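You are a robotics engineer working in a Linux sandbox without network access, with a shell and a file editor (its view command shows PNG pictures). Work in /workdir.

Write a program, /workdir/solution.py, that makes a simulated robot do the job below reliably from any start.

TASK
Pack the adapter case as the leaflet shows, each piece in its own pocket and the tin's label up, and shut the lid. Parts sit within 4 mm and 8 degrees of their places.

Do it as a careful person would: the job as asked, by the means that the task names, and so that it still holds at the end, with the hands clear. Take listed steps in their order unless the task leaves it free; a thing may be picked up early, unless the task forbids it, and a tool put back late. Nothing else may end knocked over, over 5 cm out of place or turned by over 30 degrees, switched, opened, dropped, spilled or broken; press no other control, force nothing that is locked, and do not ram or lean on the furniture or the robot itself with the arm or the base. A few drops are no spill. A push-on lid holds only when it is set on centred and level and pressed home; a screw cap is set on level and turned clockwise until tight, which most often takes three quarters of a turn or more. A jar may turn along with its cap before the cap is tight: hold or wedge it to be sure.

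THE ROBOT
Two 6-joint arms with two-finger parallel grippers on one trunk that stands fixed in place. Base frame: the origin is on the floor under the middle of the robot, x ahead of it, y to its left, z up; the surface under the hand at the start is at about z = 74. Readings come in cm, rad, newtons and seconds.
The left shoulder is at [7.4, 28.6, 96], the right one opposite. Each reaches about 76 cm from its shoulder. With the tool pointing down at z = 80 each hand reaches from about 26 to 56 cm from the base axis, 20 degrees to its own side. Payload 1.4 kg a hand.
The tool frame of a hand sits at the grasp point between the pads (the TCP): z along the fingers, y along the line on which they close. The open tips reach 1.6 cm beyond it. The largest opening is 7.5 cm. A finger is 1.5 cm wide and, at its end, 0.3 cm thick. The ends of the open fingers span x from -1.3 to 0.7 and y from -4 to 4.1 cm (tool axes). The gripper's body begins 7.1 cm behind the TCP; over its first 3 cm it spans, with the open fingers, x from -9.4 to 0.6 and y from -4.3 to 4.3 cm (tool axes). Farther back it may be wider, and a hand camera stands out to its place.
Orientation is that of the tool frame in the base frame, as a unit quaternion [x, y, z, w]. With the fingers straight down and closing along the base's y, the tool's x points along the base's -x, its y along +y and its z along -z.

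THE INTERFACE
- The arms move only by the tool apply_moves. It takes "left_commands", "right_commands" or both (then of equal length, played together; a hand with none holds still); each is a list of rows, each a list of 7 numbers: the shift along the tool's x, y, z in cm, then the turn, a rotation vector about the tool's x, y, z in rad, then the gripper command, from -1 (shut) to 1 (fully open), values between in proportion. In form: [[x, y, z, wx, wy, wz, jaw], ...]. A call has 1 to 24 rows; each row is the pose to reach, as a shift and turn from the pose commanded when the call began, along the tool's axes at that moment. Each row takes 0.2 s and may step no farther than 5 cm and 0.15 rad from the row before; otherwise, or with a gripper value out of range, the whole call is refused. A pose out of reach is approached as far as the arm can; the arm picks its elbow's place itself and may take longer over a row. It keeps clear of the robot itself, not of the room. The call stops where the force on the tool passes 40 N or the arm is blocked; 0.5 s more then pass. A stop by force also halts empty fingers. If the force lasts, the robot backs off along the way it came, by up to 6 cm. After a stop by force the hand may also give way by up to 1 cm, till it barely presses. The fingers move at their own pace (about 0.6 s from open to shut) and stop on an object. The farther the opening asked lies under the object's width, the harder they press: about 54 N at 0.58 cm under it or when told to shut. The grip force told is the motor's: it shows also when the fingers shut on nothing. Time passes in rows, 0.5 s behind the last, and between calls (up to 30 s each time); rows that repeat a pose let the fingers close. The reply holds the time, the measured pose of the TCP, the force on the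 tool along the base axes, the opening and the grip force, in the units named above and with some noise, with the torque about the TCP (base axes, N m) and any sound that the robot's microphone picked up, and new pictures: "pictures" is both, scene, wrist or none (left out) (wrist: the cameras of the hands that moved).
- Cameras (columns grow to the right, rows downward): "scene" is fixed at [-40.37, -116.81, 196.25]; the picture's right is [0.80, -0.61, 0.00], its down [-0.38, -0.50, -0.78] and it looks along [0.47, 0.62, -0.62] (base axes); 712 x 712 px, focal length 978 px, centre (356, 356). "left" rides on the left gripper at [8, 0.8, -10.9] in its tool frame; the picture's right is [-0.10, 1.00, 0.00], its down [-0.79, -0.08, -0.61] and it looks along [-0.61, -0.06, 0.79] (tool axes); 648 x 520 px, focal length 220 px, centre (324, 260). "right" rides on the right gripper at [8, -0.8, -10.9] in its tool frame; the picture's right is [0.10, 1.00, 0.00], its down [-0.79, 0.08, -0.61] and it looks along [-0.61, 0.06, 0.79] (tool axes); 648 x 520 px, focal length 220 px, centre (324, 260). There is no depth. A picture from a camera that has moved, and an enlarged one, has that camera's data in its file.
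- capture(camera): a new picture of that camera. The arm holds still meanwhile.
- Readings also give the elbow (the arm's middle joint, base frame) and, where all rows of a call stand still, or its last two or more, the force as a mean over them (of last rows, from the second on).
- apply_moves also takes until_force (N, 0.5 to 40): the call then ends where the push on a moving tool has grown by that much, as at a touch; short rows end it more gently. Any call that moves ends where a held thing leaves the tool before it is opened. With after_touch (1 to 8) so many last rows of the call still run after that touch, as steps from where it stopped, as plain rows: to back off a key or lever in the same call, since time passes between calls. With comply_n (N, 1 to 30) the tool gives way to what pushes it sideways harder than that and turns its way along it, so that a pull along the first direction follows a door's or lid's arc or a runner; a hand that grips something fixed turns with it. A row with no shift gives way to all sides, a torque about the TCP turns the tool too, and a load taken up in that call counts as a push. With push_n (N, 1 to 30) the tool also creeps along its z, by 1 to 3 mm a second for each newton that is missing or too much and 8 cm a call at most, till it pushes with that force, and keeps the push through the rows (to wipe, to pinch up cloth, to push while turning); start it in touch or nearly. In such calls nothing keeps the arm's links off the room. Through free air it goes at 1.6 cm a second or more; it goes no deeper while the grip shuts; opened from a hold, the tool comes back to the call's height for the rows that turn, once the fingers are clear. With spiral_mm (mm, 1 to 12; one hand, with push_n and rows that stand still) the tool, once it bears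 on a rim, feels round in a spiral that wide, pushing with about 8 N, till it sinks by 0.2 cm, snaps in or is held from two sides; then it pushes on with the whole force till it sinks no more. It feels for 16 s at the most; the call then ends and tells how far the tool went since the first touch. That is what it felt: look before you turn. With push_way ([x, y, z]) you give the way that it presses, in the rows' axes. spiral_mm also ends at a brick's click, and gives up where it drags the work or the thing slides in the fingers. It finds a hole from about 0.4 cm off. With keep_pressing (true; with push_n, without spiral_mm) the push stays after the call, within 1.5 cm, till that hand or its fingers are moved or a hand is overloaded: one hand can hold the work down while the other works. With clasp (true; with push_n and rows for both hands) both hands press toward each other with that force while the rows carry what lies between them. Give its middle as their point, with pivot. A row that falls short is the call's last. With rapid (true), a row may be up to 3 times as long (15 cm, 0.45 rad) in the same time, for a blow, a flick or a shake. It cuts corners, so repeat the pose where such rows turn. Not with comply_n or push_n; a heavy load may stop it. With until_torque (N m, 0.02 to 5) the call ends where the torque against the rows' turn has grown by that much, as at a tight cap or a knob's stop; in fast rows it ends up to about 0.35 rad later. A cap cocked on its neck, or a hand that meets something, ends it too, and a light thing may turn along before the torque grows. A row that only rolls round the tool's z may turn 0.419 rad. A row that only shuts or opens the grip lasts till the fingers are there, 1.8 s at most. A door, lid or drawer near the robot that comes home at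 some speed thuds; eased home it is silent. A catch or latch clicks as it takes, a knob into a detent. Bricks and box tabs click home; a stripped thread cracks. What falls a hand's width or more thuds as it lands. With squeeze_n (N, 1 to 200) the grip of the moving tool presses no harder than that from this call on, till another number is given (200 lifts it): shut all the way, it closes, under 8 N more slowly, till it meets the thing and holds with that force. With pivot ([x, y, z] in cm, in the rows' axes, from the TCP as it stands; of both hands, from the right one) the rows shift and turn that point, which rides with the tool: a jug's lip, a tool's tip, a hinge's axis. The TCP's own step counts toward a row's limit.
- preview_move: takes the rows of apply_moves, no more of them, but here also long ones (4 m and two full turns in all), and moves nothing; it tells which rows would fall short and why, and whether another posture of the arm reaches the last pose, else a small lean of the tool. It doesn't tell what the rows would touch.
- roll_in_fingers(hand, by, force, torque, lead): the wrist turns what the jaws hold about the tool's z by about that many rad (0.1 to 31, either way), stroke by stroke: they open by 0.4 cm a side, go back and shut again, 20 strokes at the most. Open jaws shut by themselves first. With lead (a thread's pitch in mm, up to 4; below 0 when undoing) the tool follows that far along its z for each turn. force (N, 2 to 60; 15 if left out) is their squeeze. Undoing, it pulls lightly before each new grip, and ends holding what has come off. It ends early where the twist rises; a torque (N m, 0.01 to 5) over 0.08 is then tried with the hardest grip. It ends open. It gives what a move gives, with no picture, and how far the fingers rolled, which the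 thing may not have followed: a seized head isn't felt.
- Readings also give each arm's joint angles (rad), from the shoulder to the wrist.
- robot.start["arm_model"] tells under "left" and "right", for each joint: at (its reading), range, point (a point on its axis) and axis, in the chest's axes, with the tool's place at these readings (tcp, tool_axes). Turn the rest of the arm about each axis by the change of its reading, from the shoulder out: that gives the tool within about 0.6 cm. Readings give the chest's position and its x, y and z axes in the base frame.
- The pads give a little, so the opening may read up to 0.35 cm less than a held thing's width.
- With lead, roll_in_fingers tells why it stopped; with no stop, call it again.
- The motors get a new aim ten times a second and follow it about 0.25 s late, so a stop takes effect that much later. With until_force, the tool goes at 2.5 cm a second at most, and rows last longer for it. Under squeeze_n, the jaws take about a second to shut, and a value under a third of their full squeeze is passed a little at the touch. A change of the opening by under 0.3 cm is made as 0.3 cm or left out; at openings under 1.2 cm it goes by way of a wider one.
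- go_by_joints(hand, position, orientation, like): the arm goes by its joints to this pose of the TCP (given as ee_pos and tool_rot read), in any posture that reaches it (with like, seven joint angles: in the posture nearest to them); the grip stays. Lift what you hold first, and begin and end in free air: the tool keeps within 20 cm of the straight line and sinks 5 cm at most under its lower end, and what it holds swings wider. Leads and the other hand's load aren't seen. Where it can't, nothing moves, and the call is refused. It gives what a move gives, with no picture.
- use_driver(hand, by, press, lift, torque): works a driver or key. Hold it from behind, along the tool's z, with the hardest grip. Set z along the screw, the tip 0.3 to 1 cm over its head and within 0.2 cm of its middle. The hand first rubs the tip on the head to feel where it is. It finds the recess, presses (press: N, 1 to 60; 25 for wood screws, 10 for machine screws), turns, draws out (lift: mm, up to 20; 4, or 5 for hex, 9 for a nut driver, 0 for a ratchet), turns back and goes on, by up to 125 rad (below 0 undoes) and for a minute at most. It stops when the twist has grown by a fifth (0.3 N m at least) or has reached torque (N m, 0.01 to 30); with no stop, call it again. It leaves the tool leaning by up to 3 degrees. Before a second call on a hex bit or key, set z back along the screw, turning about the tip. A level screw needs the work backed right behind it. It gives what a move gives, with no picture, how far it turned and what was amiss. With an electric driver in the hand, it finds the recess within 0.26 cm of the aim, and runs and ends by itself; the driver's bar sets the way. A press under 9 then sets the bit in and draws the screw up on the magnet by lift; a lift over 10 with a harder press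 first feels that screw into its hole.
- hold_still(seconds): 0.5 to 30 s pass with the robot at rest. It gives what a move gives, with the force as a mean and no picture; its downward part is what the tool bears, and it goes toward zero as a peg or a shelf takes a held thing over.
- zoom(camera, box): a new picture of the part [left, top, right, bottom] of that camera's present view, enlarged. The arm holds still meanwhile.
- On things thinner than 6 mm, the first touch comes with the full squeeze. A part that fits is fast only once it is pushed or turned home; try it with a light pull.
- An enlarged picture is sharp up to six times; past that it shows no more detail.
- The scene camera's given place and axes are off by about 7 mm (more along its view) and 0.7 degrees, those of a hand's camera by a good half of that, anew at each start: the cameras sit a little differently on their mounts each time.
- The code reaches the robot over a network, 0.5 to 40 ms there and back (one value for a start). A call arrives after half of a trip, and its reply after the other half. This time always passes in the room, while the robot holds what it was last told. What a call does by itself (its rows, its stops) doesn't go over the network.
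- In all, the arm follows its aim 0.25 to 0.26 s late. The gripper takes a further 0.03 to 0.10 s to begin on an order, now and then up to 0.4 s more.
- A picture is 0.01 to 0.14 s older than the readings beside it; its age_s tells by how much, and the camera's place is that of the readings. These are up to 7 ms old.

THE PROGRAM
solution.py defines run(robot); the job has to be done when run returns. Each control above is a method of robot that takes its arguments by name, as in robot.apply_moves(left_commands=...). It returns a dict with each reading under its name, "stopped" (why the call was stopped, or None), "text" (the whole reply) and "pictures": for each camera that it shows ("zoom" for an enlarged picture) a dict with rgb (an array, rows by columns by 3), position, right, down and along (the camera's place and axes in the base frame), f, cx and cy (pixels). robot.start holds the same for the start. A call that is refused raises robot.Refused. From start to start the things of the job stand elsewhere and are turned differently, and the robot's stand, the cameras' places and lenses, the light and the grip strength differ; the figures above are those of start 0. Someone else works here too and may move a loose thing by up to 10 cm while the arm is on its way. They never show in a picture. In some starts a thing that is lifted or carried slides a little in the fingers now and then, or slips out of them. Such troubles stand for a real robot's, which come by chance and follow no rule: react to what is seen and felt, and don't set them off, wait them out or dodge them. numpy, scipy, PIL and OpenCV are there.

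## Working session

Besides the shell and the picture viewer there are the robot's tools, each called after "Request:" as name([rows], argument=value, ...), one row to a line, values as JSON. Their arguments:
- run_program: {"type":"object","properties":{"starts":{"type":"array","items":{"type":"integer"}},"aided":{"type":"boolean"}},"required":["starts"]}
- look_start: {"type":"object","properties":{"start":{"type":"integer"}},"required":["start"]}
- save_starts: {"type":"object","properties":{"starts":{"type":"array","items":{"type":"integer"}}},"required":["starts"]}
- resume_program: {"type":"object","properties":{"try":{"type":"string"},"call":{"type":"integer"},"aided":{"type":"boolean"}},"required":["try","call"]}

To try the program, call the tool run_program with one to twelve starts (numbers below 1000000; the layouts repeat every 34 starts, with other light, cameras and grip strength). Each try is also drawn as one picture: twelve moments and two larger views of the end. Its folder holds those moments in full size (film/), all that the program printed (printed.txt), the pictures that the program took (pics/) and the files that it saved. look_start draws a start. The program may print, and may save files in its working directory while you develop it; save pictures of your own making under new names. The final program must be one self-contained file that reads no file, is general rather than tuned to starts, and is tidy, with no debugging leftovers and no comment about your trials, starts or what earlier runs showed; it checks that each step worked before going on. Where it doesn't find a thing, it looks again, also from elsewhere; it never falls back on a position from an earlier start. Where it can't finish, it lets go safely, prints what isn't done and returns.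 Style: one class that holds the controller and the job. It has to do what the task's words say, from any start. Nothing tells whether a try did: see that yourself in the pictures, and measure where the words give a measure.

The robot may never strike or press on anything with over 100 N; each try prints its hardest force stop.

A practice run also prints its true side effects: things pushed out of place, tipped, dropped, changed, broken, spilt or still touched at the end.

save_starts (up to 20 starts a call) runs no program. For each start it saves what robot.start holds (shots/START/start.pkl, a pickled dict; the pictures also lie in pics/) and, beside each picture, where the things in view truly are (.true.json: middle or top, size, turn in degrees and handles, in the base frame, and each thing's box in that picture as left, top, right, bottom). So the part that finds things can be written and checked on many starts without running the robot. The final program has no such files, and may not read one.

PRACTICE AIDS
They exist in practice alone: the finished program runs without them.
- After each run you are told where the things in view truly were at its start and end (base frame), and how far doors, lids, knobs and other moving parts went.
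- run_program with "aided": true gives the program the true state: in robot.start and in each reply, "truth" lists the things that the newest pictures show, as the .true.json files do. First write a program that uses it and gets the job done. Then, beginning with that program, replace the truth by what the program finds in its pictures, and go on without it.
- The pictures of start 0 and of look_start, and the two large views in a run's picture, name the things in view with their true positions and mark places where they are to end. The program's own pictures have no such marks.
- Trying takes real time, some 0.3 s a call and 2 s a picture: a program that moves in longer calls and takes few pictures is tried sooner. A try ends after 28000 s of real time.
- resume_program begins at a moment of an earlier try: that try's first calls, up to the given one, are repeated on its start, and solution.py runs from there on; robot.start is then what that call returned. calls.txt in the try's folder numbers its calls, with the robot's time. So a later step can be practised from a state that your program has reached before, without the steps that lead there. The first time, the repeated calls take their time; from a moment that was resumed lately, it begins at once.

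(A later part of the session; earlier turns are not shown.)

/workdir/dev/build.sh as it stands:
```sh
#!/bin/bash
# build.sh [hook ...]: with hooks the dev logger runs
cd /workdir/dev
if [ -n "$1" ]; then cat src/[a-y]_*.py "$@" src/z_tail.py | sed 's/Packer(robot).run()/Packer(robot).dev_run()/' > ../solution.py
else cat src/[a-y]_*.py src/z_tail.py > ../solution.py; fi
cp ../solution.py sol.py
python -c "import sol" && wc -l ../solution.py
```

```bash
cd /workdir/dev; cat src/g_survey.py src/h_plan.py
```

```text
    # ---- Looking round ----

    def in_sight(self, cameras, points):
        """How well each camera pose shows each point: 0 outside a wide view or behind the lid."""
        x, y, z = np.moveaxis(apply(inv(cameras), points), -1, 0)
        shown = (abs(x) < 1.3 * z) & (y > -1.08 * z) & (y < -0.12 * z)
        lid, (low, high) = inv(self.lid()), np.array(LID_BOX) + [[-1], [1]]
        start, end = apply(lid, cameras[..., None, :3, 3]), apply(lid, points)
        bounds = np.sort([(bound - start) / (end - start + 1e-9) for bound in (low, high)], 0)
        behind = np.maximum(bounds[0].max(-1), 0) < np.minimum(bounds[1].min(-1), 0.95)
        return (shown & ~behind) * ramp(np.sqrt(x * x + y * y + z * z), 70, 30)

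    def look_toward(self, arms, points, earlier=()):
        """Take a wide view from the pose that shows the points best, unlike the earlier views.

        Low and steep poses, which see behind the lid, count for less and need the leaflet's place known.
        """
        grid = np.meshgrid(np.arange(24, 78, 5), np.arange(-48, 54, 6), (88, 96),
                           np.radians(np.arange(-150, 151, 30)), np.radians(np.arange(-15, 61, 15)))
        x, y, z, yaw, tilt = (axis.ravel() for axis in grid)
        poses, plain = shift(np.c_[x, y, z]) @ pointing_down(yaw, tilt), (z > 90) & (tilt < 0.6)
        points = points[::len(points) // 150 + 1]
        options = []
        for arm in arms:
            q = self.solve(arm, poses)
            ok = within_limits(q) & (plain & (x < 52) | (self.leaflet is not None))
            batches = np.array_split(poses[ok] @ self.mount(arm), 12)
            shown = np.concatenate([self.in_sight(cameras, points).mean(-1) for cameras in batches])
            q, merit = q[ok], shown * (0.7 + 0.3 * plain[ok])
            for view in earlier:
                if view.arm is arm:
                    merit *= 0.3 + 0.7 * ramp(norm(q - view.q, axis=1), 0, 1.3)
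            best = np.argsort(-merit)[:150]
            best = best[(merit[best] > 0.01) & (self.clearance(arm, q[best], arm.opening, alone=True) > 2)]
            options += [Record(score=merit[i], arm=arm, pose=poses[ok][i]) for i in best[:10]]
        for option in sorted(options, key=by_score, reverse=True):
            if self.engage(option.arm, option.pose):
                return self.look_wide(option.arm)
        return None

    def look_over_case(self, arms, earlier=()):
        return self.look_toward(arms, apply(self.case(), np.c_[POCKETS[:, :2], [FOAM] * len(POCKETS)]), earlier)

    def find_case_again(self, arm):
        """Look at the case from above, and if need be from elsewhere, in case it was moved."""
        views = []
        for arms in ([arm], [arm], self.arms, self.arms):
            view = self.look_over_case(arms, views)
            if view:
                if self.sight_case(view) is not None:
                    return True
                views.append(view)
        return False

    def survey(self):
        """Look over the bench with both hands, calibrate them on the case and find everything."""
        views = []
        for arm in self.arms:
            self.park(arm)
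        scene = self.robot.capture(camera='scene')['pictures']['scene']
        for arm in self.arms:
            for x, y, yaw, tilt in ((34, 36, 10, 0), (46, 26, -10, 30), (47, 7, -30, 22), (33, 6, -10, 0)):
                pose = shift(x, -y * arm.side, 99) @ pointing_down(np.radians(-yaw * arm.side), np.radians(tilt))
                if self.engage(arm, pose):
                    views.append(self.look_wide(arm))
            self.sight_fingertips([view for view in views if view.arm is arm])
        useful = [view for view in sorted(views, key=lambda view: -self.spot_case(view).score)
                  if self.sight_case(view) is not None]
        if not self.case_known:
            return False
        self.find_leaflet(scene, views)
        for arm in self.arms[::-1]:
            for _ in range(4):
                view = arm.case_views < 3 and self.look_over_case([arm], useful)
                if view:
                    self.sight_case(view)
                    useful.append(view)
                    views.append(view)
        self.find_leaflet(scene, views)

        def spot(piece):
            return self.spot_piece(views, piece, self.postures(piece)[0])

        # The adapters come last, as other pieces can look like brass.
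        for piece in sorted(self.pieces, key=lambda piece: (piece.colour == 'brass', -spot(piece).score)):
            found = spot(piece)
            if found.score > 0.45:
                piece.pose = found.pose
            else:
                piece.last_seen = found.pose[:3, 3] if found.score > 0.3 else None
                self.search(piece)
        return True

    def search(self, piece):
        """Look for a piece where it was last seen, then behind the lid, then all over the bench.

        Short of a sure sighting, the best one counts.
        """
        points = BENCH[::5, ::5].reshape(-1, 3) + [0, 0, 2]
        points = points[((points[:, :2] > WORK_AREA[0]) & (points[:, :2] < WORK_AREA[1])).all(1)]
        nearby = [] if piece.last_seen is None else points[norm((points - piece.last_seen)[:, :2], axis=1) < 13]
        behind = points[box_gap(points, self.case(), *BEHIND_LID) < 0]
        views, best = [], Record(score=(LIKELY + SURE) / 2, pose=None)
        for hidden, tries in ((nearby, 4), (behind, 4), (points, 9)):
            for _ in range(tries):
                view = best.score < SURE and len(hidden) and self.look_toward(self.arms, hidden, views)
                if not view:
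                    break
                self.sight_case(view)
                best = max(best, self.pick_out(view, piece), key=by_score)
                views.append(Record(arm=view.arm, q=view.q))
                hidden = hidden[self.in_sight(self.camera(view), hidden) < 0.5]
        piece.pose = best.pose
        return best.pose is not None

    def pick_out(self, view, piece):
        """Take a closer look at the places of a wide view that are most like the piece: the best sighting."""
        by_case = piece.last_seen is not None and box_gap(piece.last_seen[None], self.case(), *CASE_ROOM)[0] < 7
        spots = [self.spot_piece([view], piece, posture, on_foam=on_foam)
                 for posture in self.postures(piece) for on_foam in {False, by_case}]
        best = Record(score=0, pose=None)
        for _ in range(3):
            spot = max(spots, key=by_score)
            if spot.score < 0.2 or best.score > SURE:
                break
            seen = self.sight_piece(view.arm, piece, spot.pose)
            middle, axis = seen.pose[None, :3, 3], seen.pose[:3, 2]
            colour, _ = self.likeness(seen.view, self.open_sight(seen.view, lid=False), piece, middle, axis)
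            if colour[0] > 0.2 and self.vacant(piece, middle)[0]:
                best = max(best, seen, key=by_score)
            for other in spots:
                other.score *= norm((other.pose - spot.pose)[:3, 3]) > 2
        return best

    # ---- Planning ----

    def pocket_pose(self, piece, foot=None):
        """The pose, in the case's frame, of a piece in its pocket or with its foot at some height over it."""
        x, y, _, floor = POCKETS[piece.pocket]
        return shift(x, y, (floor if foot is None else foot) + piece.half)

    def ring_round(self, piece):
        """The ring that a hub goes into; None for the other pieces."""
        rings = (other for other in self.pieces if other.pocket == piece.pocket and other.radius > piece.radius)
        return next(rings, None)

    def mouth(self, piece):
        """The height of the rim that a piece has to pass: the foam's, or for a hub its ring's."""
        ring = self.ring_round(piece)
        return POCKETS[piece.pocket, 3] + 2 * ring.half if ring else FOAM

    def release_height(self, piece, grips):
        """For each grip, how low the foot of a piece can be held in its pocket with the fingertips still clear."""
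        tips = apply(grips, [(-0.7, 0, FINGERTIP), (0.7, 0, FINGERTIP)])[..., 2].min(-1) + piece.half
        floor, mouth = POCKETS[piece.pocket, 3], self.mouth(piece)
        return np.clip(max(mouth, RIM - 0.15) + 0.35 - tips, floor + 0.15, mouth - 0.2)

    @staticmethod
    def grips(piece, lying=False):
        """Poses of the tool in a piece's frame, one for each tilt. A lying piece is taken with the very tips."""
        tilts = LYING_TILTS if lying else TILTS
        overlap = 0.5 + 0 * tilts if lying else np.minimum((0.95 - 0.7 * abs(np.sin(tilts))) / np.cos(tilts), 0.8)
        return shift(0, 0, piece.waist) @ pointing_down(0 * tilts, tilts) @ shift(upward(overlap - FINGERTIP))

    def span(self, piece, pose):
        """How far the fingers are opened to go round a piece at pose; in the case there is less room."""
        return min(2 * piece.radius + 0.7 if self.in_case(pose) else 2 * piece.girth + 1.5, MAX_OPENING)

    def stances(self, arm, piece, pose, grips, opening, grace=False):
        """For each grip the best tool pose round the axis of the piece at pose, and its merit (-inf: none).

        The hand has to be clear and within reach there and on the way down to it. With grace,
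        for a grip that is already taken, a little less room will do. Postures count for less
        if they were already tried for this piece, or if another one hides it from the camera.
        """
        tools = pose @ turn(2, SPINS) @ grips[:, None]
        room, spare = np.where(abs(tools[..., 2, 1]) < 0.05 + abs(pose[2, 2]), 1.0, 0), np.full(tools.shape[:2], 0.25)
        lifts = np.linspace(0, STAND_OFF, 3)
        for lift in lifts:
            q = self.solve(arm, shift(0, 0, lift) @ tools)
            spare = np.minimum(spare, np.minimum(q - JOINT_LOW, JOINT_HIGH - q).min(-1) + 0.04 * grace)
        for lift in lifts:
            ok = (spare > 0) & (room > 0)
            q = self.solve(arm, shift(0, 0, lift) @ tools[ok])
            free = self.clearance(arm, q, opening, skip=piece, alone=True, surfaces=False)
            room[ok] = np.minimum(room[ok], free + 0.15 * grace)
        eyes = (tools @ self.mount(arm))[..., None, :3, 3]
        rays = eyes + (pose[:3, 3] - eyes) * np.linspace(0, 0.8, 8)[:, None]
        sight = self.lid_gap(rays, self.lid()).min(-1)
        q = self.solve(arm, tools)
        cost = 0.2 * abs(q[..., 4:] - [np.pi / 2, 0]).sum(-1) + ramp(q[..., 2], 0.9, 0.5)
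        for other in self.pieces:
            if other is not piece and other.pose is not None and norm((other.pose - pose)[:3, 3]) < 18:
                cost += 2 * ramp(piece_gap(rays, other.pose, other).min(-1), 0.8, -0.2)
        for posture in arm.tried:
            cost += 0.5 * ramp(norm(q - posture, axis=-1), 0.7, 0.1)
        merit = np.where((spare > 0) & (room > 0) & (sight > 0.5),
                         2 * np.sqrt(abs(room)) + 4 * spare + 0.2 * sight.clip(0, 3) - cost, -np.inf)
        return merit.max(1), tools[np.arange(len(grips)), merit.argmax(1)]

    def at_bench(self, arm, piece, pose, grips, grace=False):
        return self.stances(arm, piece, pose, grips, self.span(piece, pose), grace)

    def at_pocket(self, arm, piece, grips, grace=False):
        """Stances at a piece's pocket. Grips so flat that the camera couldn't see the foam don't count."""
        lowered = shift(upward(self.release_height(piece, grips) - self.mouth(piece))) @ grips
        pose = self.case() @ self.pocket_pose(piece, self.mouth(piece))
        merit, tools = self.stances(arm, piece, pose, lowered, 2 * piece.radius + 0.5, grace)
        return np.where(-grips[:, 2, 2] > np.cos(TILTS.max() + 0.035), merit, -np.inf), tools

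    def free_spots(self, piece, near):
        """Poses of a piece standing on free parts of the bench, the nearest first."""
        points = np.array([(x, y, TABLE + piece.half) for x in range(26, 56, 4) for y in range(-36, 37, 4)], float)
        room = box_gap(points, self.case(), CASE_ROOM[0], (11.5, 17, 12))
        for other in self.pieces:
            if other is not piece and other.pose is not None:
                room = np.minimum(room, piece_gap(points, other.pose, other))
        points = points[room > piece.radius + 2.5]
        return shift(points[np.argsort(norm(points - near, axis=1))])

    def resting_places(self, piece, near):
        """The free spots from which a piece can be taken to its pocket; near and easy ones first."""
        grips, awkward = self.grips(piece), []
        fitting = [np.isfinite(self.supposing(lid_angle=LID_OPEN).at_pocket(arm, piece, grips)[0]) for arm in self.arms]
        for spot in self.free_spots(piece, near):
            merits = [self.at_bench(arm, piece, spot, grips[fits])[0].max()
                      for arm, fits in zip(self.arms, fitting) if fits.any()]
            if not merits or max(merits) > 2.6:
                yield spot
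            elif np.isfinite(max(merits)):
                awkward.append(spot)
        yield from awkward

    def plan_pick(self, piece, direct=True):
        """The arm and tool pose to take a piece with, bound for its pocket or else for a better place."""
        if piece.pose[2, 2] < 0.5:
            return self.plan_righting(piece, piece.pose)
        grips = self.grips(piece)
        merit, tools = map(np.array, zip(*(self.at_bench(arm, piece, piece.pose, grips) for arm in self.arms)))
        merit -= 1.2 * abs(TILTS)
        if np.isinf(merit).all():
            return None
        total = merit + [self.at_pocket(arm, piece, grips)[0] if direct else [-np.inf] for arm in self.arms]
        if total.max() < merit.max():
            for spot in islice(self.resting_places(piece, piece.pose[:3, 3]), 20):
                detour = merit + [self.at_bench(arm, piece, spot, grips)[0] - 3 for arm in self.arms]
                if np.isfinite(detour).any():
                    total = max(total, detour, key=np.max)
                    break
        index, grip = np.unravel_index((merit if np.isinf(total).all() else total).argmax(), total.shape)
        return Record(arm=self.arms[index], pose=piece.pose, tool=tools[index, grip], merit=merit[index, grip])

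    def plan_righting(self, piece, lying):
        """The best grip on a lying piece. Its merit is above 0 only if the piece can be stood up with it."""
        lean = abs(LYING_TILTS - LYING_TILTS.clip(*STANDING_TILTS))
        cost = np.where(lean > piece.safe_lean, 5, lean / piece.safe_lean - 1)
        best = None
        for arm, pose in product(self.arms, [lying] + [lying @ turn(1, np.pi)] * (piece.colour != 'dark')):
            merit, tools = self.at_bench(arm, piece, pose, self.grips(piece, lying=True))
            grip = (merit - cost).argmax()
            if merit[grip] - cost[grip] > (best.merit if best else -np.inf):
                best = Record(arm=arm, pose=pose, tool=tools[grip], merit=merit[grip] - cost[grip])
        return best

    def plan_rest(self, arm):
        """The tool pose at which to put down the piece in the hand, and the pose that the piece then takes.

        It is stood up, if need be with a lean that it rocks back from; else laid where it can be stood up next.
        """
        piece, grip, near = arm.held.piece, inv(arm.held.pose), self.tool(arm)[:3, 3]
        leans = np.r_[piece.safe_lean * np.array([0, -0.5, 0.5, -1, 1]), -np.pi / 2, np.pi / 2]
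        heights = piece.half * (np.cos(leans) - 1) + abs(np.sin(leans)) * piece.flank
        grips = shift(upward(heights)) @ turn(1, leans) @ grip
        hand = hand_balls(arm.side, arm.opening)
        if (apply(grips[:5], hand[:, :3])[..., 2] + piece.half > hand[:, 3] + 0.3).all(1).any():
            for spot in chain(self.resting_places(piece, near), self.free_spots(piece, near)):
                merit, tools = self.at_bench(arm, piece, spot, grips[:5], grace=True)
                if np.isfinite(merit).any():
                    return Record(tool=tools[(merit - abs(leans[:5]) / piece.safe_lean).argmax()], pose=spot)
        best = Record(merit=-np.inf, tool=None)
        for spot in self.free_spots(piece, near):
            merit, tools = self.at_bench(arm, piece, spot, grips[5:], grace=True)
            pose = tools[merit.argmax()] @ arm.held.pose
            onward = np.isfinite(merit).any() and self.plan_righting(piece, pose)
            if onward and onward.merit > best.merit:
                best = Record(merit=onward.merit, tool=tools[merit.argmax()], pose=pose)
            if best.merit > 2.3:
                break
        return best
```

```bash
cd /workdir/dev; cat src/i_act.py
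```

```text
    # ---- Picking and placing ----

    def pick(self, piece, plan):
        """Take a piece up. False if it is not in the hand afterwards."""
        arm, piece.pose = plan.arm, plan.pose
        arm.tried.append(self.solve(arm, plan.tool))
        self.set_opening(arm, self.span(piece, piece.pose))
        if not self.engage(arm, shift(0, 0, STAND_OFF) @ plan.tool):
            return False
        raised = STAND_OFF
        for tolerance in (0.2, 0.2, 0.2, 0.26, 0.33, 0.4):
            seen = self.sight_piece(arm, piece, piece.pose)
            if seen.score < LIKELY:
                break
            piece.pose = seen.pose
            moved, lean = (piece.pose - plan.pose)[:3, 3], np.cross(plan.pose[:3, 2], piece.pose[:3, 2])
            if norm(moved) > 1.3 or norm(lean) > 0.12:
                break
            goal = shift(moved) @ plan.tool
            off = (goal - self.tool(arm))[:3, 3]
            if raised == 0 and norm(off) < tolerance:
                if self.grasp(arm, piece):
                    return self.rise(arm) and self.check_hold(arm)
                break
            if raised and norm(off[:2]) > 0.3 and not self.glide(arm, shift(0, 0, raised) @ goal):
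                break
            raised = 0
            if not self.steer(arm, goal, 0.08):
                break
        self.rise(arm, STAND_OFF - raised + 1)
        if seen.score < SURE:
            piece.pose, piece.last_seen = None, piece.pose[:3, 3]
        return False

    def grasp(self, arm, piece):
        """Shut the fingers on the piece between them. If the width is wrong, they open again."""
        self.set_opening(arm, 0, squeeze_n=SQUEEZE)
        if abs(arm.opening - 2 * piece.radius + 0.1) > 0.45:
            self.set_opening(arm, self.span(piece, piece.pose))
            return False
        pose = inv(self.tool(arm)) @ piece.pose
        pose[:3, :3] = frame_along(unit(pose[:3, 2] * [1, 0, 1]), [0, 1, 0]) @ turn(2, np.pi / 2)[:3, :3]
        pose[1, 3] = 0
        arm.held, piece.pose = Record(piece=piece, pose=pose), None
        return True

    def check_hold(self, arm):
        """Look closely at the piece in the hand. False if it doesn't show there."""
        if not arm.held:
            return False
        if self.sight_held(self.look_at(arm, self.held_pose(arm)[:3, 3], arm.held.piece.section.max() + 1.5)):
            return True
        self.set_opening(arm, 0)
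        return False

    def held_pose(self, arm):
        return self.tool(arm) @ arm.held.pose

    @staticmethod
    def has_slid(arm, grip):
        """Whether the piece in the hand has slid or swung far from the pose grip."""
        return norm(to_vector(inv(grip) @ arm.held.pose) * [1, 1, 1, 8, 8, 0]) > 0.7

    def place(self, arm):
        """Put the piece in the hand into its pocket. False if it is not seated afterwards."""
        piece = arm.held.piece
        merit, tools = self.at_pocket(arm, piece, inv(arm.held.pose)[None], grace=True)
        if np.isinf(merit[0]):
            return self.set_down(arm)
        above = shift(0, 0, STAND_OFF) @ tools[0]
        arm.tried.append(self.solve(arm, tools[0]))
        if not self.engage(arm, above):
            return False
        drift = np.zeros(3)
        for _ in range(4):
            seen = self.hover(arm, drift)
            if not seen:
                break
            hovering, mouth, low = arm.aim, self.mouth(piece), self.release_height(piece, inv(arm.held.pose))
            self.wiggle(arm, NARROW_CIRCLES, seen.off + drift, seen.foot - low + 0.4)
            seen = self.sight_over_pocket(arm, blind=True)
            if seen and low + 0.2 < seen.foot < mouth - 0.08 and norm(seen.off) < 0.25:
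                self.wiggle(arm, NARROW_CIRCLES, seen.off * (seen.foot > mouth - 0.35), 0.4)
                seen = self.sight_over_pocket(arm, blind=True)
            if not seen:
                break
            if seen.foot < max(mouth - 0.35, low - 0.05) and norm(seen.off) < 0.2 + 0.6 * (mouth - seen.foot):
                return self.release(arm)
            drift = np.clip(drift + 0.5 * seen.off, -0.15, 0.15)
            self.wiggle(arm, WIDE_CIRCLES, (hovering - arm.aim)[:3, 3] + 0.5 * seen.off)
        self.rise(arm, above[2, 3] - self.tool(arm)[2, 3])
        return False

    def hover(self, arm, drift):
        """Centre the piece in the hand just above its pocket, allowing for a drift on the way down.

        Gives the last sighting, or None if the piece or the case turns out to be far from where it was.
        """
        if not arm.held:
            return None
        grip, height = arm.held.pose, self.mouth(arm.held.piece) + HOVER
        for tolerance in (0.12, 0.12, 0.12, 0.16, 0.2, 0.25, 0.3):
            seen = self.sight_over_pocket(arm)
            if not seen or norm(seen.off) > 1.5 or self.has_slid(arm, grip):
                break
            move = seen.off + drift + [0, 0, height - seen.foot]
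            if norm(move) > 0.9 or norm(seen.lean) > 0.035:
                middle = self.held_pose(arm)[:3, 3]
                correction = to_pose(np.r_[middle + move + [0, 0, 0.35], seen.lean]) @ shift(-middle)
                self.glide(arm, correction @ self.tool(arm))
                self.wiggle(arm, WIDE_CIRCLES)
            elif norm(move[:2]) > tolerance or move[2] > HOVER - 0.1:
                self.wiggle(arm, WIDE_CIRCLES, move)
            else:
                return seen
        return None

    def sight_over_pocket(self, arm, blind=False):
        """The height of the held piece's foot, and the shift (off) and turn (lean) that line it up with its pocket.

        None if the piece doesn't show, or the case; but blind makes do with where the case was seen before.
        """
        if not arm.held:
            return None
        piece = arm.held.piece
        view = self.look_at(arm, (self.case() @ self.pocket_pose(piece))[:3, 3], 7.5)
        case = self.sight_case(view)
        if case is None and not blind:
            return None
        case = self.case() if case is None else self.camera(view) @ case
        mouth = case @ self.pocket_pose(piece, self.mouth(piece))
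        if not (self.sight_held(view, -(inv(mouth) @ self.held_pose(arm))[2, 3]) or self.check_hold(arm)):
            return None
        pose = self.held_pose(arm)
        x, y, z = (inv(mouth) @ pose @ shift(0, 0, -piece.half))[:3, 3]
        return Record(foot=self.mouth(piece) + piece.half + z, off=-case[:3, :2] @ [x, y],
                      lean=np.cross(pose[:3, 2], case[:3, 2]))

    def release(self, arm):
        """Let the piece go in its pocket, rise and see whether it sits there."""
        piece, arm.held = arm.held.piece, None
        piece.seat = self.pocket_pose(piece)
        widths = np.minimum(2 * piece.radius + np.array([1.2, 0.8, 0.5]), MAX_OPENING)
        fitting = (width for width in widths if self.clearance(arm, arm.q, width, skip=piece, surfaces=False) > 0.1)
        self.set_opening(arm, next(fitting, widths[-1]))
        self.rise(arm)
        if self.sits_home(self.look_at(arm, self.place_of(piece)[:3, 3], 7.5), piece, 0.3):
            return True
        return self.inspect([piece])

    def sits_home(self, view, piece, tolerance):
        """Whether the view shows the piece upright in its pocket, within tolerance of its place."""
        case = self.sight_case(view)
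        seat = (inv(self.camera(view)) @ self.case() if case is None else case) @ piece.seat
        depth = self.mouth(piece) - POCKETS[piece.pocket, 3]
        fit = max((self.fit_piece(view, piece, seat @ shift(0, 0, up), (0.1, 0.1, 0.3, lean, lean, 1e-4), depth - up)
                   for up, lean in ((0, 0.02), (0.7, 0.1))), key=by_score)
        off = inv(seat) @ fit.pose
        return (fit.score > LIKELY and norm(off[:2, 3]) < tolerance and -2 * tolerance < off[2, 3] < tolerance
                and off[2, 2] > np.cos(np.radians(6)))

    def inspect(self, pieces):
        """Look at packed pieces from above, and from elsewhere if in doubt. What is not home counts as loose again."""
        views = []
        for _ in range(3):
            middles = np.array([self.place_of(piece)[:3, 3] for piece in pieces])
            view = pieces and self.look_toward(self.arms, middles, views)
            if view:
                views.append(view)
                self.sight_case(view)
                pieces = [piece for piece in pieces
                          if not self.sits_home(self.look_at(view.arm, self.place_of(piece)[:3, 3], 5.0), piece, 0.38)]
        for piece in pieces:
            piece.last_seen, piece.seat = self.place_of(piece)[:3, 3], None
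        return not pieces

    def fell_home(self, piece):
        """Whether a piece that was lost over its pocket turns out to sit in it."""
        seat = self.pocket_pose(piece)
        if piece.last_seen is None or norm(piece.last_seen[:2] - (self.case() @ seat)[:2, 3]) > 3:
            return False
        piece.seat = seat
        return self.inspect([piece])

    def set_down(self, arm):
        """Put the piece in the hand down on a free spot, to be gripped anew."""
        piece, grip, plan = arm.held.piece, arm.held.pose, self.plan_rest(arm)
        if plan.tool is None or not (self.engage(arm, shift(0, 0, STAND_OFF) @ plan.tool) and self.check_hold(arm)):
            return False
        if self.has_slid(arm, grip):
            return False
        self.glide(arm, shift(0, 0, -0.3) @ plan.tool @ grip @ inv(arm.held.pose), 0.5)
        piece.pose, arm.held = plan.pose, None
        self.set_opening(arm, self.span(piece, plan.pose))
        return self.rise(arm)

    # ---- The lid ----

    def lid_path(self, angles, along, leans, tilt, flip):
        """Tool poses that lead the lid through these angles, with the open fingers astride its free edge.

        The tool leans toward the hinge as the lid does, within the bounds leans, and sideways by tilt.
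        It begins with the edge midway between the fingers. Then the outer finger pushes the lid
        as long as that is needed to shut it; otherwise the inner one bears it.
        """
        length, thickness = -LID_BOX[0][1], LID_BOX[1][2]
        lean = np.clip(np.pi / 2 - angles, *leans)
        askew = lean + angles - np.pi / 2
        depth = 1.5 / np.cos(askew.clip(0, 1)) + thickness * np.sin(askew).clip(0)
        play = MAX_OPENING - thickness * np.cos(askew) - (1.5 - thickness * np.sin(askew)) * np.tan(-askew).clip(0)
        pushing = (angles[-1] < angles[0]) * ramp(angles, *np.radians([45, 70]))
        slack = play.clip(0) * (0.5 + (pushing - 0.5) * ramp(abs(angles - angles[0]), 0, 0.3))
        rim = (shift(HINGE) @ turn(0, -angles) @ [along, -length, 0, 1])[:, :3]
        tips = shift(rim) @ turn(0, lean) @ turn(1, np.pi) @ shift(np.c_[0 * slack, MAX_OPENING / 2 - slack, depth])
        return self.case() @ tips @ turn(1, tilt) @ turn(2, flip) @ shift(0, 0, -FINGERTIP)

    def plan_lid(self, angles):
        """The hold on the lid's edge that can follow it farthest through these angles."""
        bounds = np.radians([(low, high) for low in (-15, 5, 20, 35, 45) for high in (-15, -5, 5, 20, 35, 50)
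                             if low <= high])
        free_arms = [arm for arm in self.arms if not arm.held]
        holds = product(free_arms, (-9.3, -3.9, 3.9, 9.3), bounds, (0, -0.4, 0.4, -0.7, 0.7), (0, np.pi))
        best = Record(merit=0, tools=[])
        for arm, along, leans, tilt, flip in holds:
            tools = self.lid_path(angles, along, leans, tilt, flip)
            q = self.solve(arm, tools @ shift(upward([0, -4]))[:, None])
            spare = np.minimum(q - JOINT_LOW, JOINT_HIGH - q).min((0, 2))
            count = np.argmin(np.r_[spare > 0, False])
            bonus = 5 * spare[:count].min(initial=0.3) - 0.05 * abs(along) - abs(tilt) - leans[0]
            if count and count + bonus > best.merit:
                points, radii = self.balls(arm, q[0, :count], MAX_OPENING)
                lids = self.lid(angles[:count])
                gaps = np.maximum(box_gap(points, lids, *LID_BOX), -box_gap(points, lids, *LID_HOLLOW))
                ok = (gaps - radii).min(-1) > -0.3
                ok &= self.clearance(arm, q[0, :count], MAX_OPENING, lid=False, alone=True) > 0
                count = np.argmin(np.r_[ok, False])
                if count and count + bonus > best.merit:
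                    best = Record(arm=arm, tools=tools[:count], merit=count + bonus)
        return best

    def swing_lid(self, goal):
        """Guide the lid toward an angle. Shutting, it rests on one finger, which is drawn out at the end."""
        angles = np.linspace(self.lid_angle, goal, int(abs(goal - self.lid_angle) / 0.06) + 2)
        plan = self.plan_lid(angles)
        if len(plan.tools) < np.sum(abs(angles - goal) > np.radians(11 if goal else 50)):
            return False
        arm = plan.arm
        self.set_opening(arm, MAX_OPENING)
        case = self.case()
        if not self.engage(arm, plan.tools[0] @ shift(0, 0, -4)):
            return False
        view = self.look_wide(arm)
        self.sight_case(view)
        self.sight_lid(view)
        as_planned = norm(self.case() - case) < 1 and abs(self.lid_angle - angles[0]) < np.radians(10)
        if not (as_planned and self.glide(arm, plan.tools[0])):
            return False
        self.clicked = False
        self.follow(arm, [arm.q, *self.solve(arm, plan.tools)], 1.2)
        self.glide(arm, self.tool(arm) @ shift(0, 0, -4), 0.4)
        self.lid_angle = goal
        if goal:
            self.sight_lid(self.look_wide(arm))
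        else:
            self.look_at_lid(arm)
        return abs(self.lid_angle - goal) < np.radians(14)

    def look_at_lid(self, arm):
        view = self.look_toward([arm], apply(self.lid(), corners(*LID_BOX)))
        if view:
            self.sight_lid(view)

    def reach_over(self, point):
        """Bring shut fingers above a point. Gives the arm and the tool pose with the tips at the point, or None."""
        tips = pointing_down(0 * TILTS, TILTS) @ shift(0, 0, -FINGERTIP)
        options = [Record(score=merit - 3 * abs(tilt), arm=arm, tool=tool) for arm in self.arms
                   for tilt, merit, tool in zip(TILTS, *self.stances(arm, None, shift(point), tips, 0))]
        best = max(options, key=by_score)
        if np.isinf(best.score):
            return None
        self.set_opening(best.arm, 0)
        return best if self.engage(best.arm, shift(0, 0, STAND_OFF) @ best.tool) else None

    def press_lid(self):
        """Press on the lid, near its free edge, so that the catch takes. False if that couldn't be done."""
        plan = self.reach_over(apply(self.lid(), [(0, LID_BOX[0][1] + 2.5, LID_BOX[1][2] + 1)])[0])
        if not plan:
            return False
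        arm = plan.arm
        pressed = self.glide(arm, plan.tool) and self.send(arm, [arm.aim] * 16, push_n=12)
        self.glide(arm, shift(0, 0, STAND_OFF) @ plan.tool)
        self.look_at_lid(arm)
        return pressed

    # ---- Making room round a piece ----

    def fetch_from_behind_lid(self, piece):
        """Raise the lid off a piece that it overhangs, move the piece away and open the lid again.

        False if that gave no way to the piece and the case is still where it was.
        """
        if not self.supposing(lid_angle=LID_UPRIGHT).plan_pick(piece, direct=False):
            return False
        case = self.case()
        plan = self.swing_lid(LID_UPRIGHT) and self.plan_pick(piece, direct=False)
        if plan:
            self.pick(piece, plan)
            self.let_go()
        self.open_lid()
        return bool(plan) or norm(self.case() - case) > 1

    def open_lid(self):
        for _ in range(3):
            if self.lid_angle < LID_OPEN - np.radians(12):
                self.swing_lid(LID_OPEN)

    def case_room(self):
        """The room between the case, with its lid, and what else is on the bench."""
        points = np.vstack([apply(frame, np.linspace(corners(*box), corners(*box)[:, None], 12).reshape(-1, 3))
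                            for frame, box in ((self.case(), CASE_BOX), (self.lid(), LID_BOX))])
        gaps = [piece_gap(points, piece.pose, piece) for piece in self.pieces
                if piece.pose is not None and not self.in_case(piece.pose)]
        gaps += [box_gap(points, self.leaflet, *LEAFLET_BOX) - 1] if self.leaflet is not None else []
        return np.min(gaps + [points[:, 0] - SHELF_BOX[1][0] - 6])

    def plan_drag(self, piece):
        """The pull on the tin's pocket that frees a piece best; the case turns as it slides."""
        lever, best = self.case()[:3, :2] @ POCKETS[-1, :2], Record(merit=-np.inf, move=None)
        for way in circle(16):
            spin = np.cross(lever, way)[2] / GYRATION**2
            length = min(4.0, 0.3 / (abs(spin) + 1e-6))
            twin = self.supposing(estimate=self.estimate + length * np.r_[way, spin, np.zeros(30)])
            plan = twin.case_room() > min(self.case_room(), 1.5) - 0.1 and twin.plan_pick(piece)
            if plan and plan.merit > best.merit:
                move = (twin.case() - self.case())[:3] @ np.r_[POCKETS[-1, :2], 0, 1]
                best = Record(merit=plan.merit, move=move, way=way, estimate=twin.estimate)
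        return best

    def drag_case(self, piece):
        """Draw the case a little aside, with the shut fingers in the tin's pocket, where that frees a piece."""
        def pocket():
            return (self.case() @ [*POCKETS[-1, :2], FOAM + 0.7, 1])[:3]

        plan, aimed_at = self.plan_drag(piece), pocket()
        stance = plan.move is not None and self.pieces[-1].seat is None and self.reach_over(aimed_at)
        if not stance:
            return False
        arm, inside = stance.arm, shift(0, 0, -1.5) @ stance.tool
        self.sight_case(self.look_wide(arm))
        if norm(pocket() - aimed_at) < 1:
            if self.steer(arm, inside, 0.2):
                self.steer(arm, shift(plan.move + plan.way * (POCKETS[-1, 2] - 0.6)) @ inside, 0.4)
                self.glide(arm, shift(plan.move) @ inside)
                self.estimate[:4] = plan.estimate[:4]
            self.rise(arm, STAND_OFF + 1.5)
        return self.find_case_again(arm)
```

```bash
cd /workdir/dev; cat src/j_job.py src/z_tail.py; cat hook_log.py; cat sum.sh
```

```text
    # ---- The job ----

    def pack(self, piece):
        """Get one piece into its pocket, from whatever state the last step left it in."""
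        for arm in self.arms:
            arm.tried.clear()
        dead_ends = 0
        for _ in range(20):
            if piece.seat is not None or dead_ends == 3:
                break
            self.open_lid()
            holder = next((arm for arm in self.arms if arm.held), None)
            if holder:
                if not self.place(holder) and holder.held:
                    self.find_case_again(holder)
            elif piece.pose is None:
                if not (self.fell_home(piece) or self.search(piece)):
                    break
            elif plan := self.plan_pick(piece):
                if not self.pick(piece, plan):
                    self.find_case_again(plan.arm)
            elif self.in_case(piece.pose) or not (self.fetch_from_behind_lid(piece) or self.drag_case(piece)):
                dead_ends += 1
                if dead_ends < 3 and piece.pose is not None:
                    piece.pose, piece.last_seen = None, piece.pose[:3, 3]
        return piece.seat is not None

    def shut_lid(self):
        """Shut the lid. It counts as shut once it is seen to be down and its catch was heard or pressed home."""
        for _ in range(5):
            if self.lid_angle > np.radians(14) and not self.swing_lid(0):
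                self.find_case_again(self.arms[0])
                continue
            caught = self.clicked and self.lid_angle <= np.radians(3) or self.press_lid()
            if caught and self.lid_angle <= np.radians(3):
                return True
        return False

    def let_go(self):
        """Stand down whatever is still in a hand."""
        for arm in self.arms:
            for _ in range(3):
                if arm.held:
                    self.set_down(arm)

    def unpacked(self):
        return [piece for piece in self.pieces if piece.seat is None]

    def do_job(self):
        """Pack the pieces in the leaflet's order, check them all and shut the lid."""
        if not self.survey():
            return False
        for _ in range(3):
            for piece in self.unpacked():
                ring = self.ring_round(piece)
                if (ring is None or ring.seat is not None) and not self.pack(piece):
                    self.let_go()
            if not self.unpacked() and self.inspect([piece for piece in self.pieces if piece.colour != 'white']):
                return self.shut_lid()
        return False

    def run(self):
        try:
            done = self.do_job()
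        except (self.robot.Refused, np.linalg.LinAlgError) as error:
            print('Stopped by an error:', error)
            done = False
        self.let_go()
        for arm in self.arms:
            self.park(arm)
        if not done:
            print('Not done:', ', '.join([f'{piece.name} not packed' for piece in self.unpacked()] + ['lid not shut']))


def run(robot):
    Packer(robot).run()

    # dev logging
    tag=('wide',None)
    def log(self,*a):
        with open('trace.txt','a') as f: print(*a,file=f)
    def dev_wrap(self):
        import pickle,copy,time,sys
        self.devlog=[];rb=self.robot;me=self;self.stack=[];self.tp={}
        def truth(r):
            me.truth=r['truth']
            for t in r['truth']:
                c=np.array(t.get('centre',[0,0,0]));k=t['name']
                if k=='brass adapter' or any(w in k for w in('plug','carton','leaflet')): continue
                if k in me.tp and norm(me.tp[k]-c)>0.6 and not any(a.held and a.held.piece.name.split()[0] in k and a.held.piece.name.split()[-1] in k for a in me.arms): me.log('   TRUTH moved',k,me.tp[k],c,t.get('tilt'))
                me.tp[k]=c
        class Spy:
            start=rb.start;Refused=rb.Refused
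            def __getattr__(s,n):
                def call(**k):
                    r=getattr(rb,n)(**k)
                    if 'truth' in r: truth(r)
                    if n=='zoom': me.raws.append(r['pictures']['zoom']['rgb'])
                    if n!='zoom' and 'time_s' in r:
                        me.now=r['time_s']
                        x=[l for l in r['text'].split('\n') if l and not l.startswith(('left_','right_','chest','time','truth','left joints allow','right joints allow'))]
                        if x or r['stopped'] or 'push_n' in k: me.log('   !!',r['time_s'],n,r['stopped'],x)
                    return r
                return call
        self.robot=Spy();self.truth=None;self.now=0
        shoot=self.shoot
        def sh(arm,boxes):
            self.raws=[];v=shoot(arm,boxes)
            n,pc=self.stack[-1] if self.stack else ('',None)
            self.tag=('wide' if len(boxes)==2 else n.replace('sight_over_pocket','place').replace('sight_piece','pick'),pc or (arm.held and arm.held.piece.name) or None)
            self.devlog.append(dict(tag=self.tag[0],piece=self.tag[1],arm=arm.name,mount=arm.mount,home=(arm.home,arm.home_point),q=v.q,opening=v.opening,png=cv2.imencode('.jpg',np.hstack(self.raws),[1,97,cv2.IMWRITE_JPEG_SAMPLING_FACTOR,cv2.IMWRITE_JPEG_SAMPLING_FACTOR_444])[1],f=v.f,centre=v.centre,gain=arm.gain,
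               est=self.estimate.copy(),cov=self.covariance.copy(),pieces=copy.deepcopy(self.pieces),held=arm.held and (arm.held.piece.name,arm.held.pose.copy()),truth=self.truth,leaflet=self.leaflet,lid=self.lid_angle,time=self.now,known=self.case_known))
            self.log('  view',len(self.devlog)-1,*self.tag,arm.name,self.now);return v
        self.shoot=sh
        for n in ('pick','place','set_down','plan_pick','grasp','release','engage','sight_piece','sight_held','sight_case','route','swing_lid','plan_lid','fetch_from_behind_lid','search','pick_out','sight_lid','sits_home','shut_lid','check_hold','fit_piece','find_case_again','press_lid','survey','inspect','let_go','sight_over_pocket','drag_case','plan_drag','plan_rest'):
            if hasattr(self,n):
                def w(n=n,f=getattr(self,n),raw=getattr(type(self),n)):
                    def g(who,*a,**k):
                        if who is not self: return raw(who,*a,**k)
                        nm=[x.name for x in a if hasattr(x,'name')]
                        pc=[x.name for x in a if hasattr(x,'section')]+[x.held.piece.name for x in a if getattr(x,'held',None)]
                        self.stack.append((n,pc[0] if pc else None))
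                        t=time.time();r=f(*a,**k);self.stack.pop()
                        if n=='plan_pick' and r: s=(r.arm.name,'tilt %.0f'%np.degrees(np.arccos(-r.tool[2,2])),r.tool[:3,3].round(1))
                        elif n=='plan_lid' and len(r.tools): s=(r.arm.name,len(r.tools),len(a[0]),round(r.merit,2))
                        elif n=='fit_piece': s='%.2f'%r.score;self.lastfit=r
                        elif n=='sight_lid': s=(r,np.degrees(self.lid_angle).round())
                        elif n=='sight_held' and r:
                            s=r;h=a[0].arm.held
                            self.log('     held',h.pose[:3,3].round(2),'%.1f'%np.degrees(np.arctan2(h.pose[0,2],-h.pose[2,2])),'op',a[0].opening)
                        elif n=='sight_over_pocket' and r:
                            s=True;self.log('     servo',(-r.off[:2]).round(2),'foot %.2f'%r.foot,'lean %.1f'%np.degrees(norm(r.lean)),'sc %.2f'%self.lastfit.score)
                        elif n in('sight_piece','pick_out'): s='%.2f'%r.score,r.pose is not None and r.pose[:3,3].round(1),r.pose is not None and '%.2f'%r.pose[2,2]
                        elif n=='plan_rest': s=r.tool is not None and ('tilt %.0f'%np.degrees(np.arccos(-r.tool[2,2])),r.pose[:3,3].round(1),'up %.2f'%(r.tool@a[0].held.pose)[2,2])
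                        elif n=='plan_drag': s=r.merit,r.move
                        elif n=='grasp': s=(r,a[0].opening) if not r else r
                        elif n=='sight_case': s=r is not None;self.lastcase=r
                        elif n=='route': s=r is not None
                        else: s=r
                        if n=='sits_home':
                            cs=self.lastcase if self.lastcase is not None else inv(self.camera(a[0]))@self.case()
                            ff=self.fit_piece(a[0],a[1],cs@self.pocket_pose(a[1]),(0.1,0.1,0.3,0.02,0.02,1e-4),self.mouth(a[1])-POCKETS[a[1].pocket,3]);o=inv(cs@self.pocket_pose(a[1]))@ff.pose
                            self.log('     seat',a[1].name,o[:3,3].round(2),'case' if self.lastcase is not None else 'est','lean %.1f'%np.degrees(np.arccos(o[2,2])),'sc %.2f'%ff.score)
                        if n=='route' and time.time()-t>2: self.log('   slow route %.1f'%(time.time()-t))
                        if not(n in('engage','route','sight_case','sight_held','sight_piece','check_hold','sight_over_pocket','sits_home') and (s is True or s is np.True_ or n=='sight_piece' and r.score>SURE)): self.log('  ',n,nm,s,'%.1fs'%(time.time()-t))
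                        return r
                    return g
                setattr(type(self),n,w())
    def dev_run(self):
        import pickle,traceback
        self.dev_wrap()
        try: self.run()
        except Exception: print(traceback.format_exc())
        import resource;self.log('peak MB',resource.getrusage(resource.RUSAGE_SELF).ru_maxrss//1024,'cpu',resource.getrusage(resource.RUSAGE_SELF).ru_utime)
        pickle.dump(self.devlog,open('log.pkl','wb'))
#!/bin/bash
for d in /workdir/runs/$1*; do r=$(basename $d); echo "== $r"; grep -v "fit_piece\|  view\|held \[\|servo\|sight_case\|   seat\|grasp .* True\|release .* True\|pick .* True\|place .* True\|plan_pick .*tilt\|let_go\|slow route\|sight_piece\|stops so far[^']*'\]$" $d/trace.txt | awk '!/TRUTH moved/ {print; next} {n=split($0,a,/[][]/); split(a[2],p," "); split(a[4],q," "); if (((p[1]-q[1])^2+(p[2]-q[2])^2>1.5 || $NF>5 && $NF!="None") && $0 !~ /lid/) print}' | sed 's/^ *//; s/array//g; s/np.float64//g; s/  */ /g' | cut -c1-105 | uniq | head -${2:-30}; done
```

```bash
cd /workdir/dev; cp -r src src_v7; ./build.sh hook_log.py; du -sh /workdir/runs; df -h /workdir | tail -1
```

```text
1822 ../solution.py
8.7G	/workdir/runs
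/dev/vda        252G   11G   71G  13% /
```

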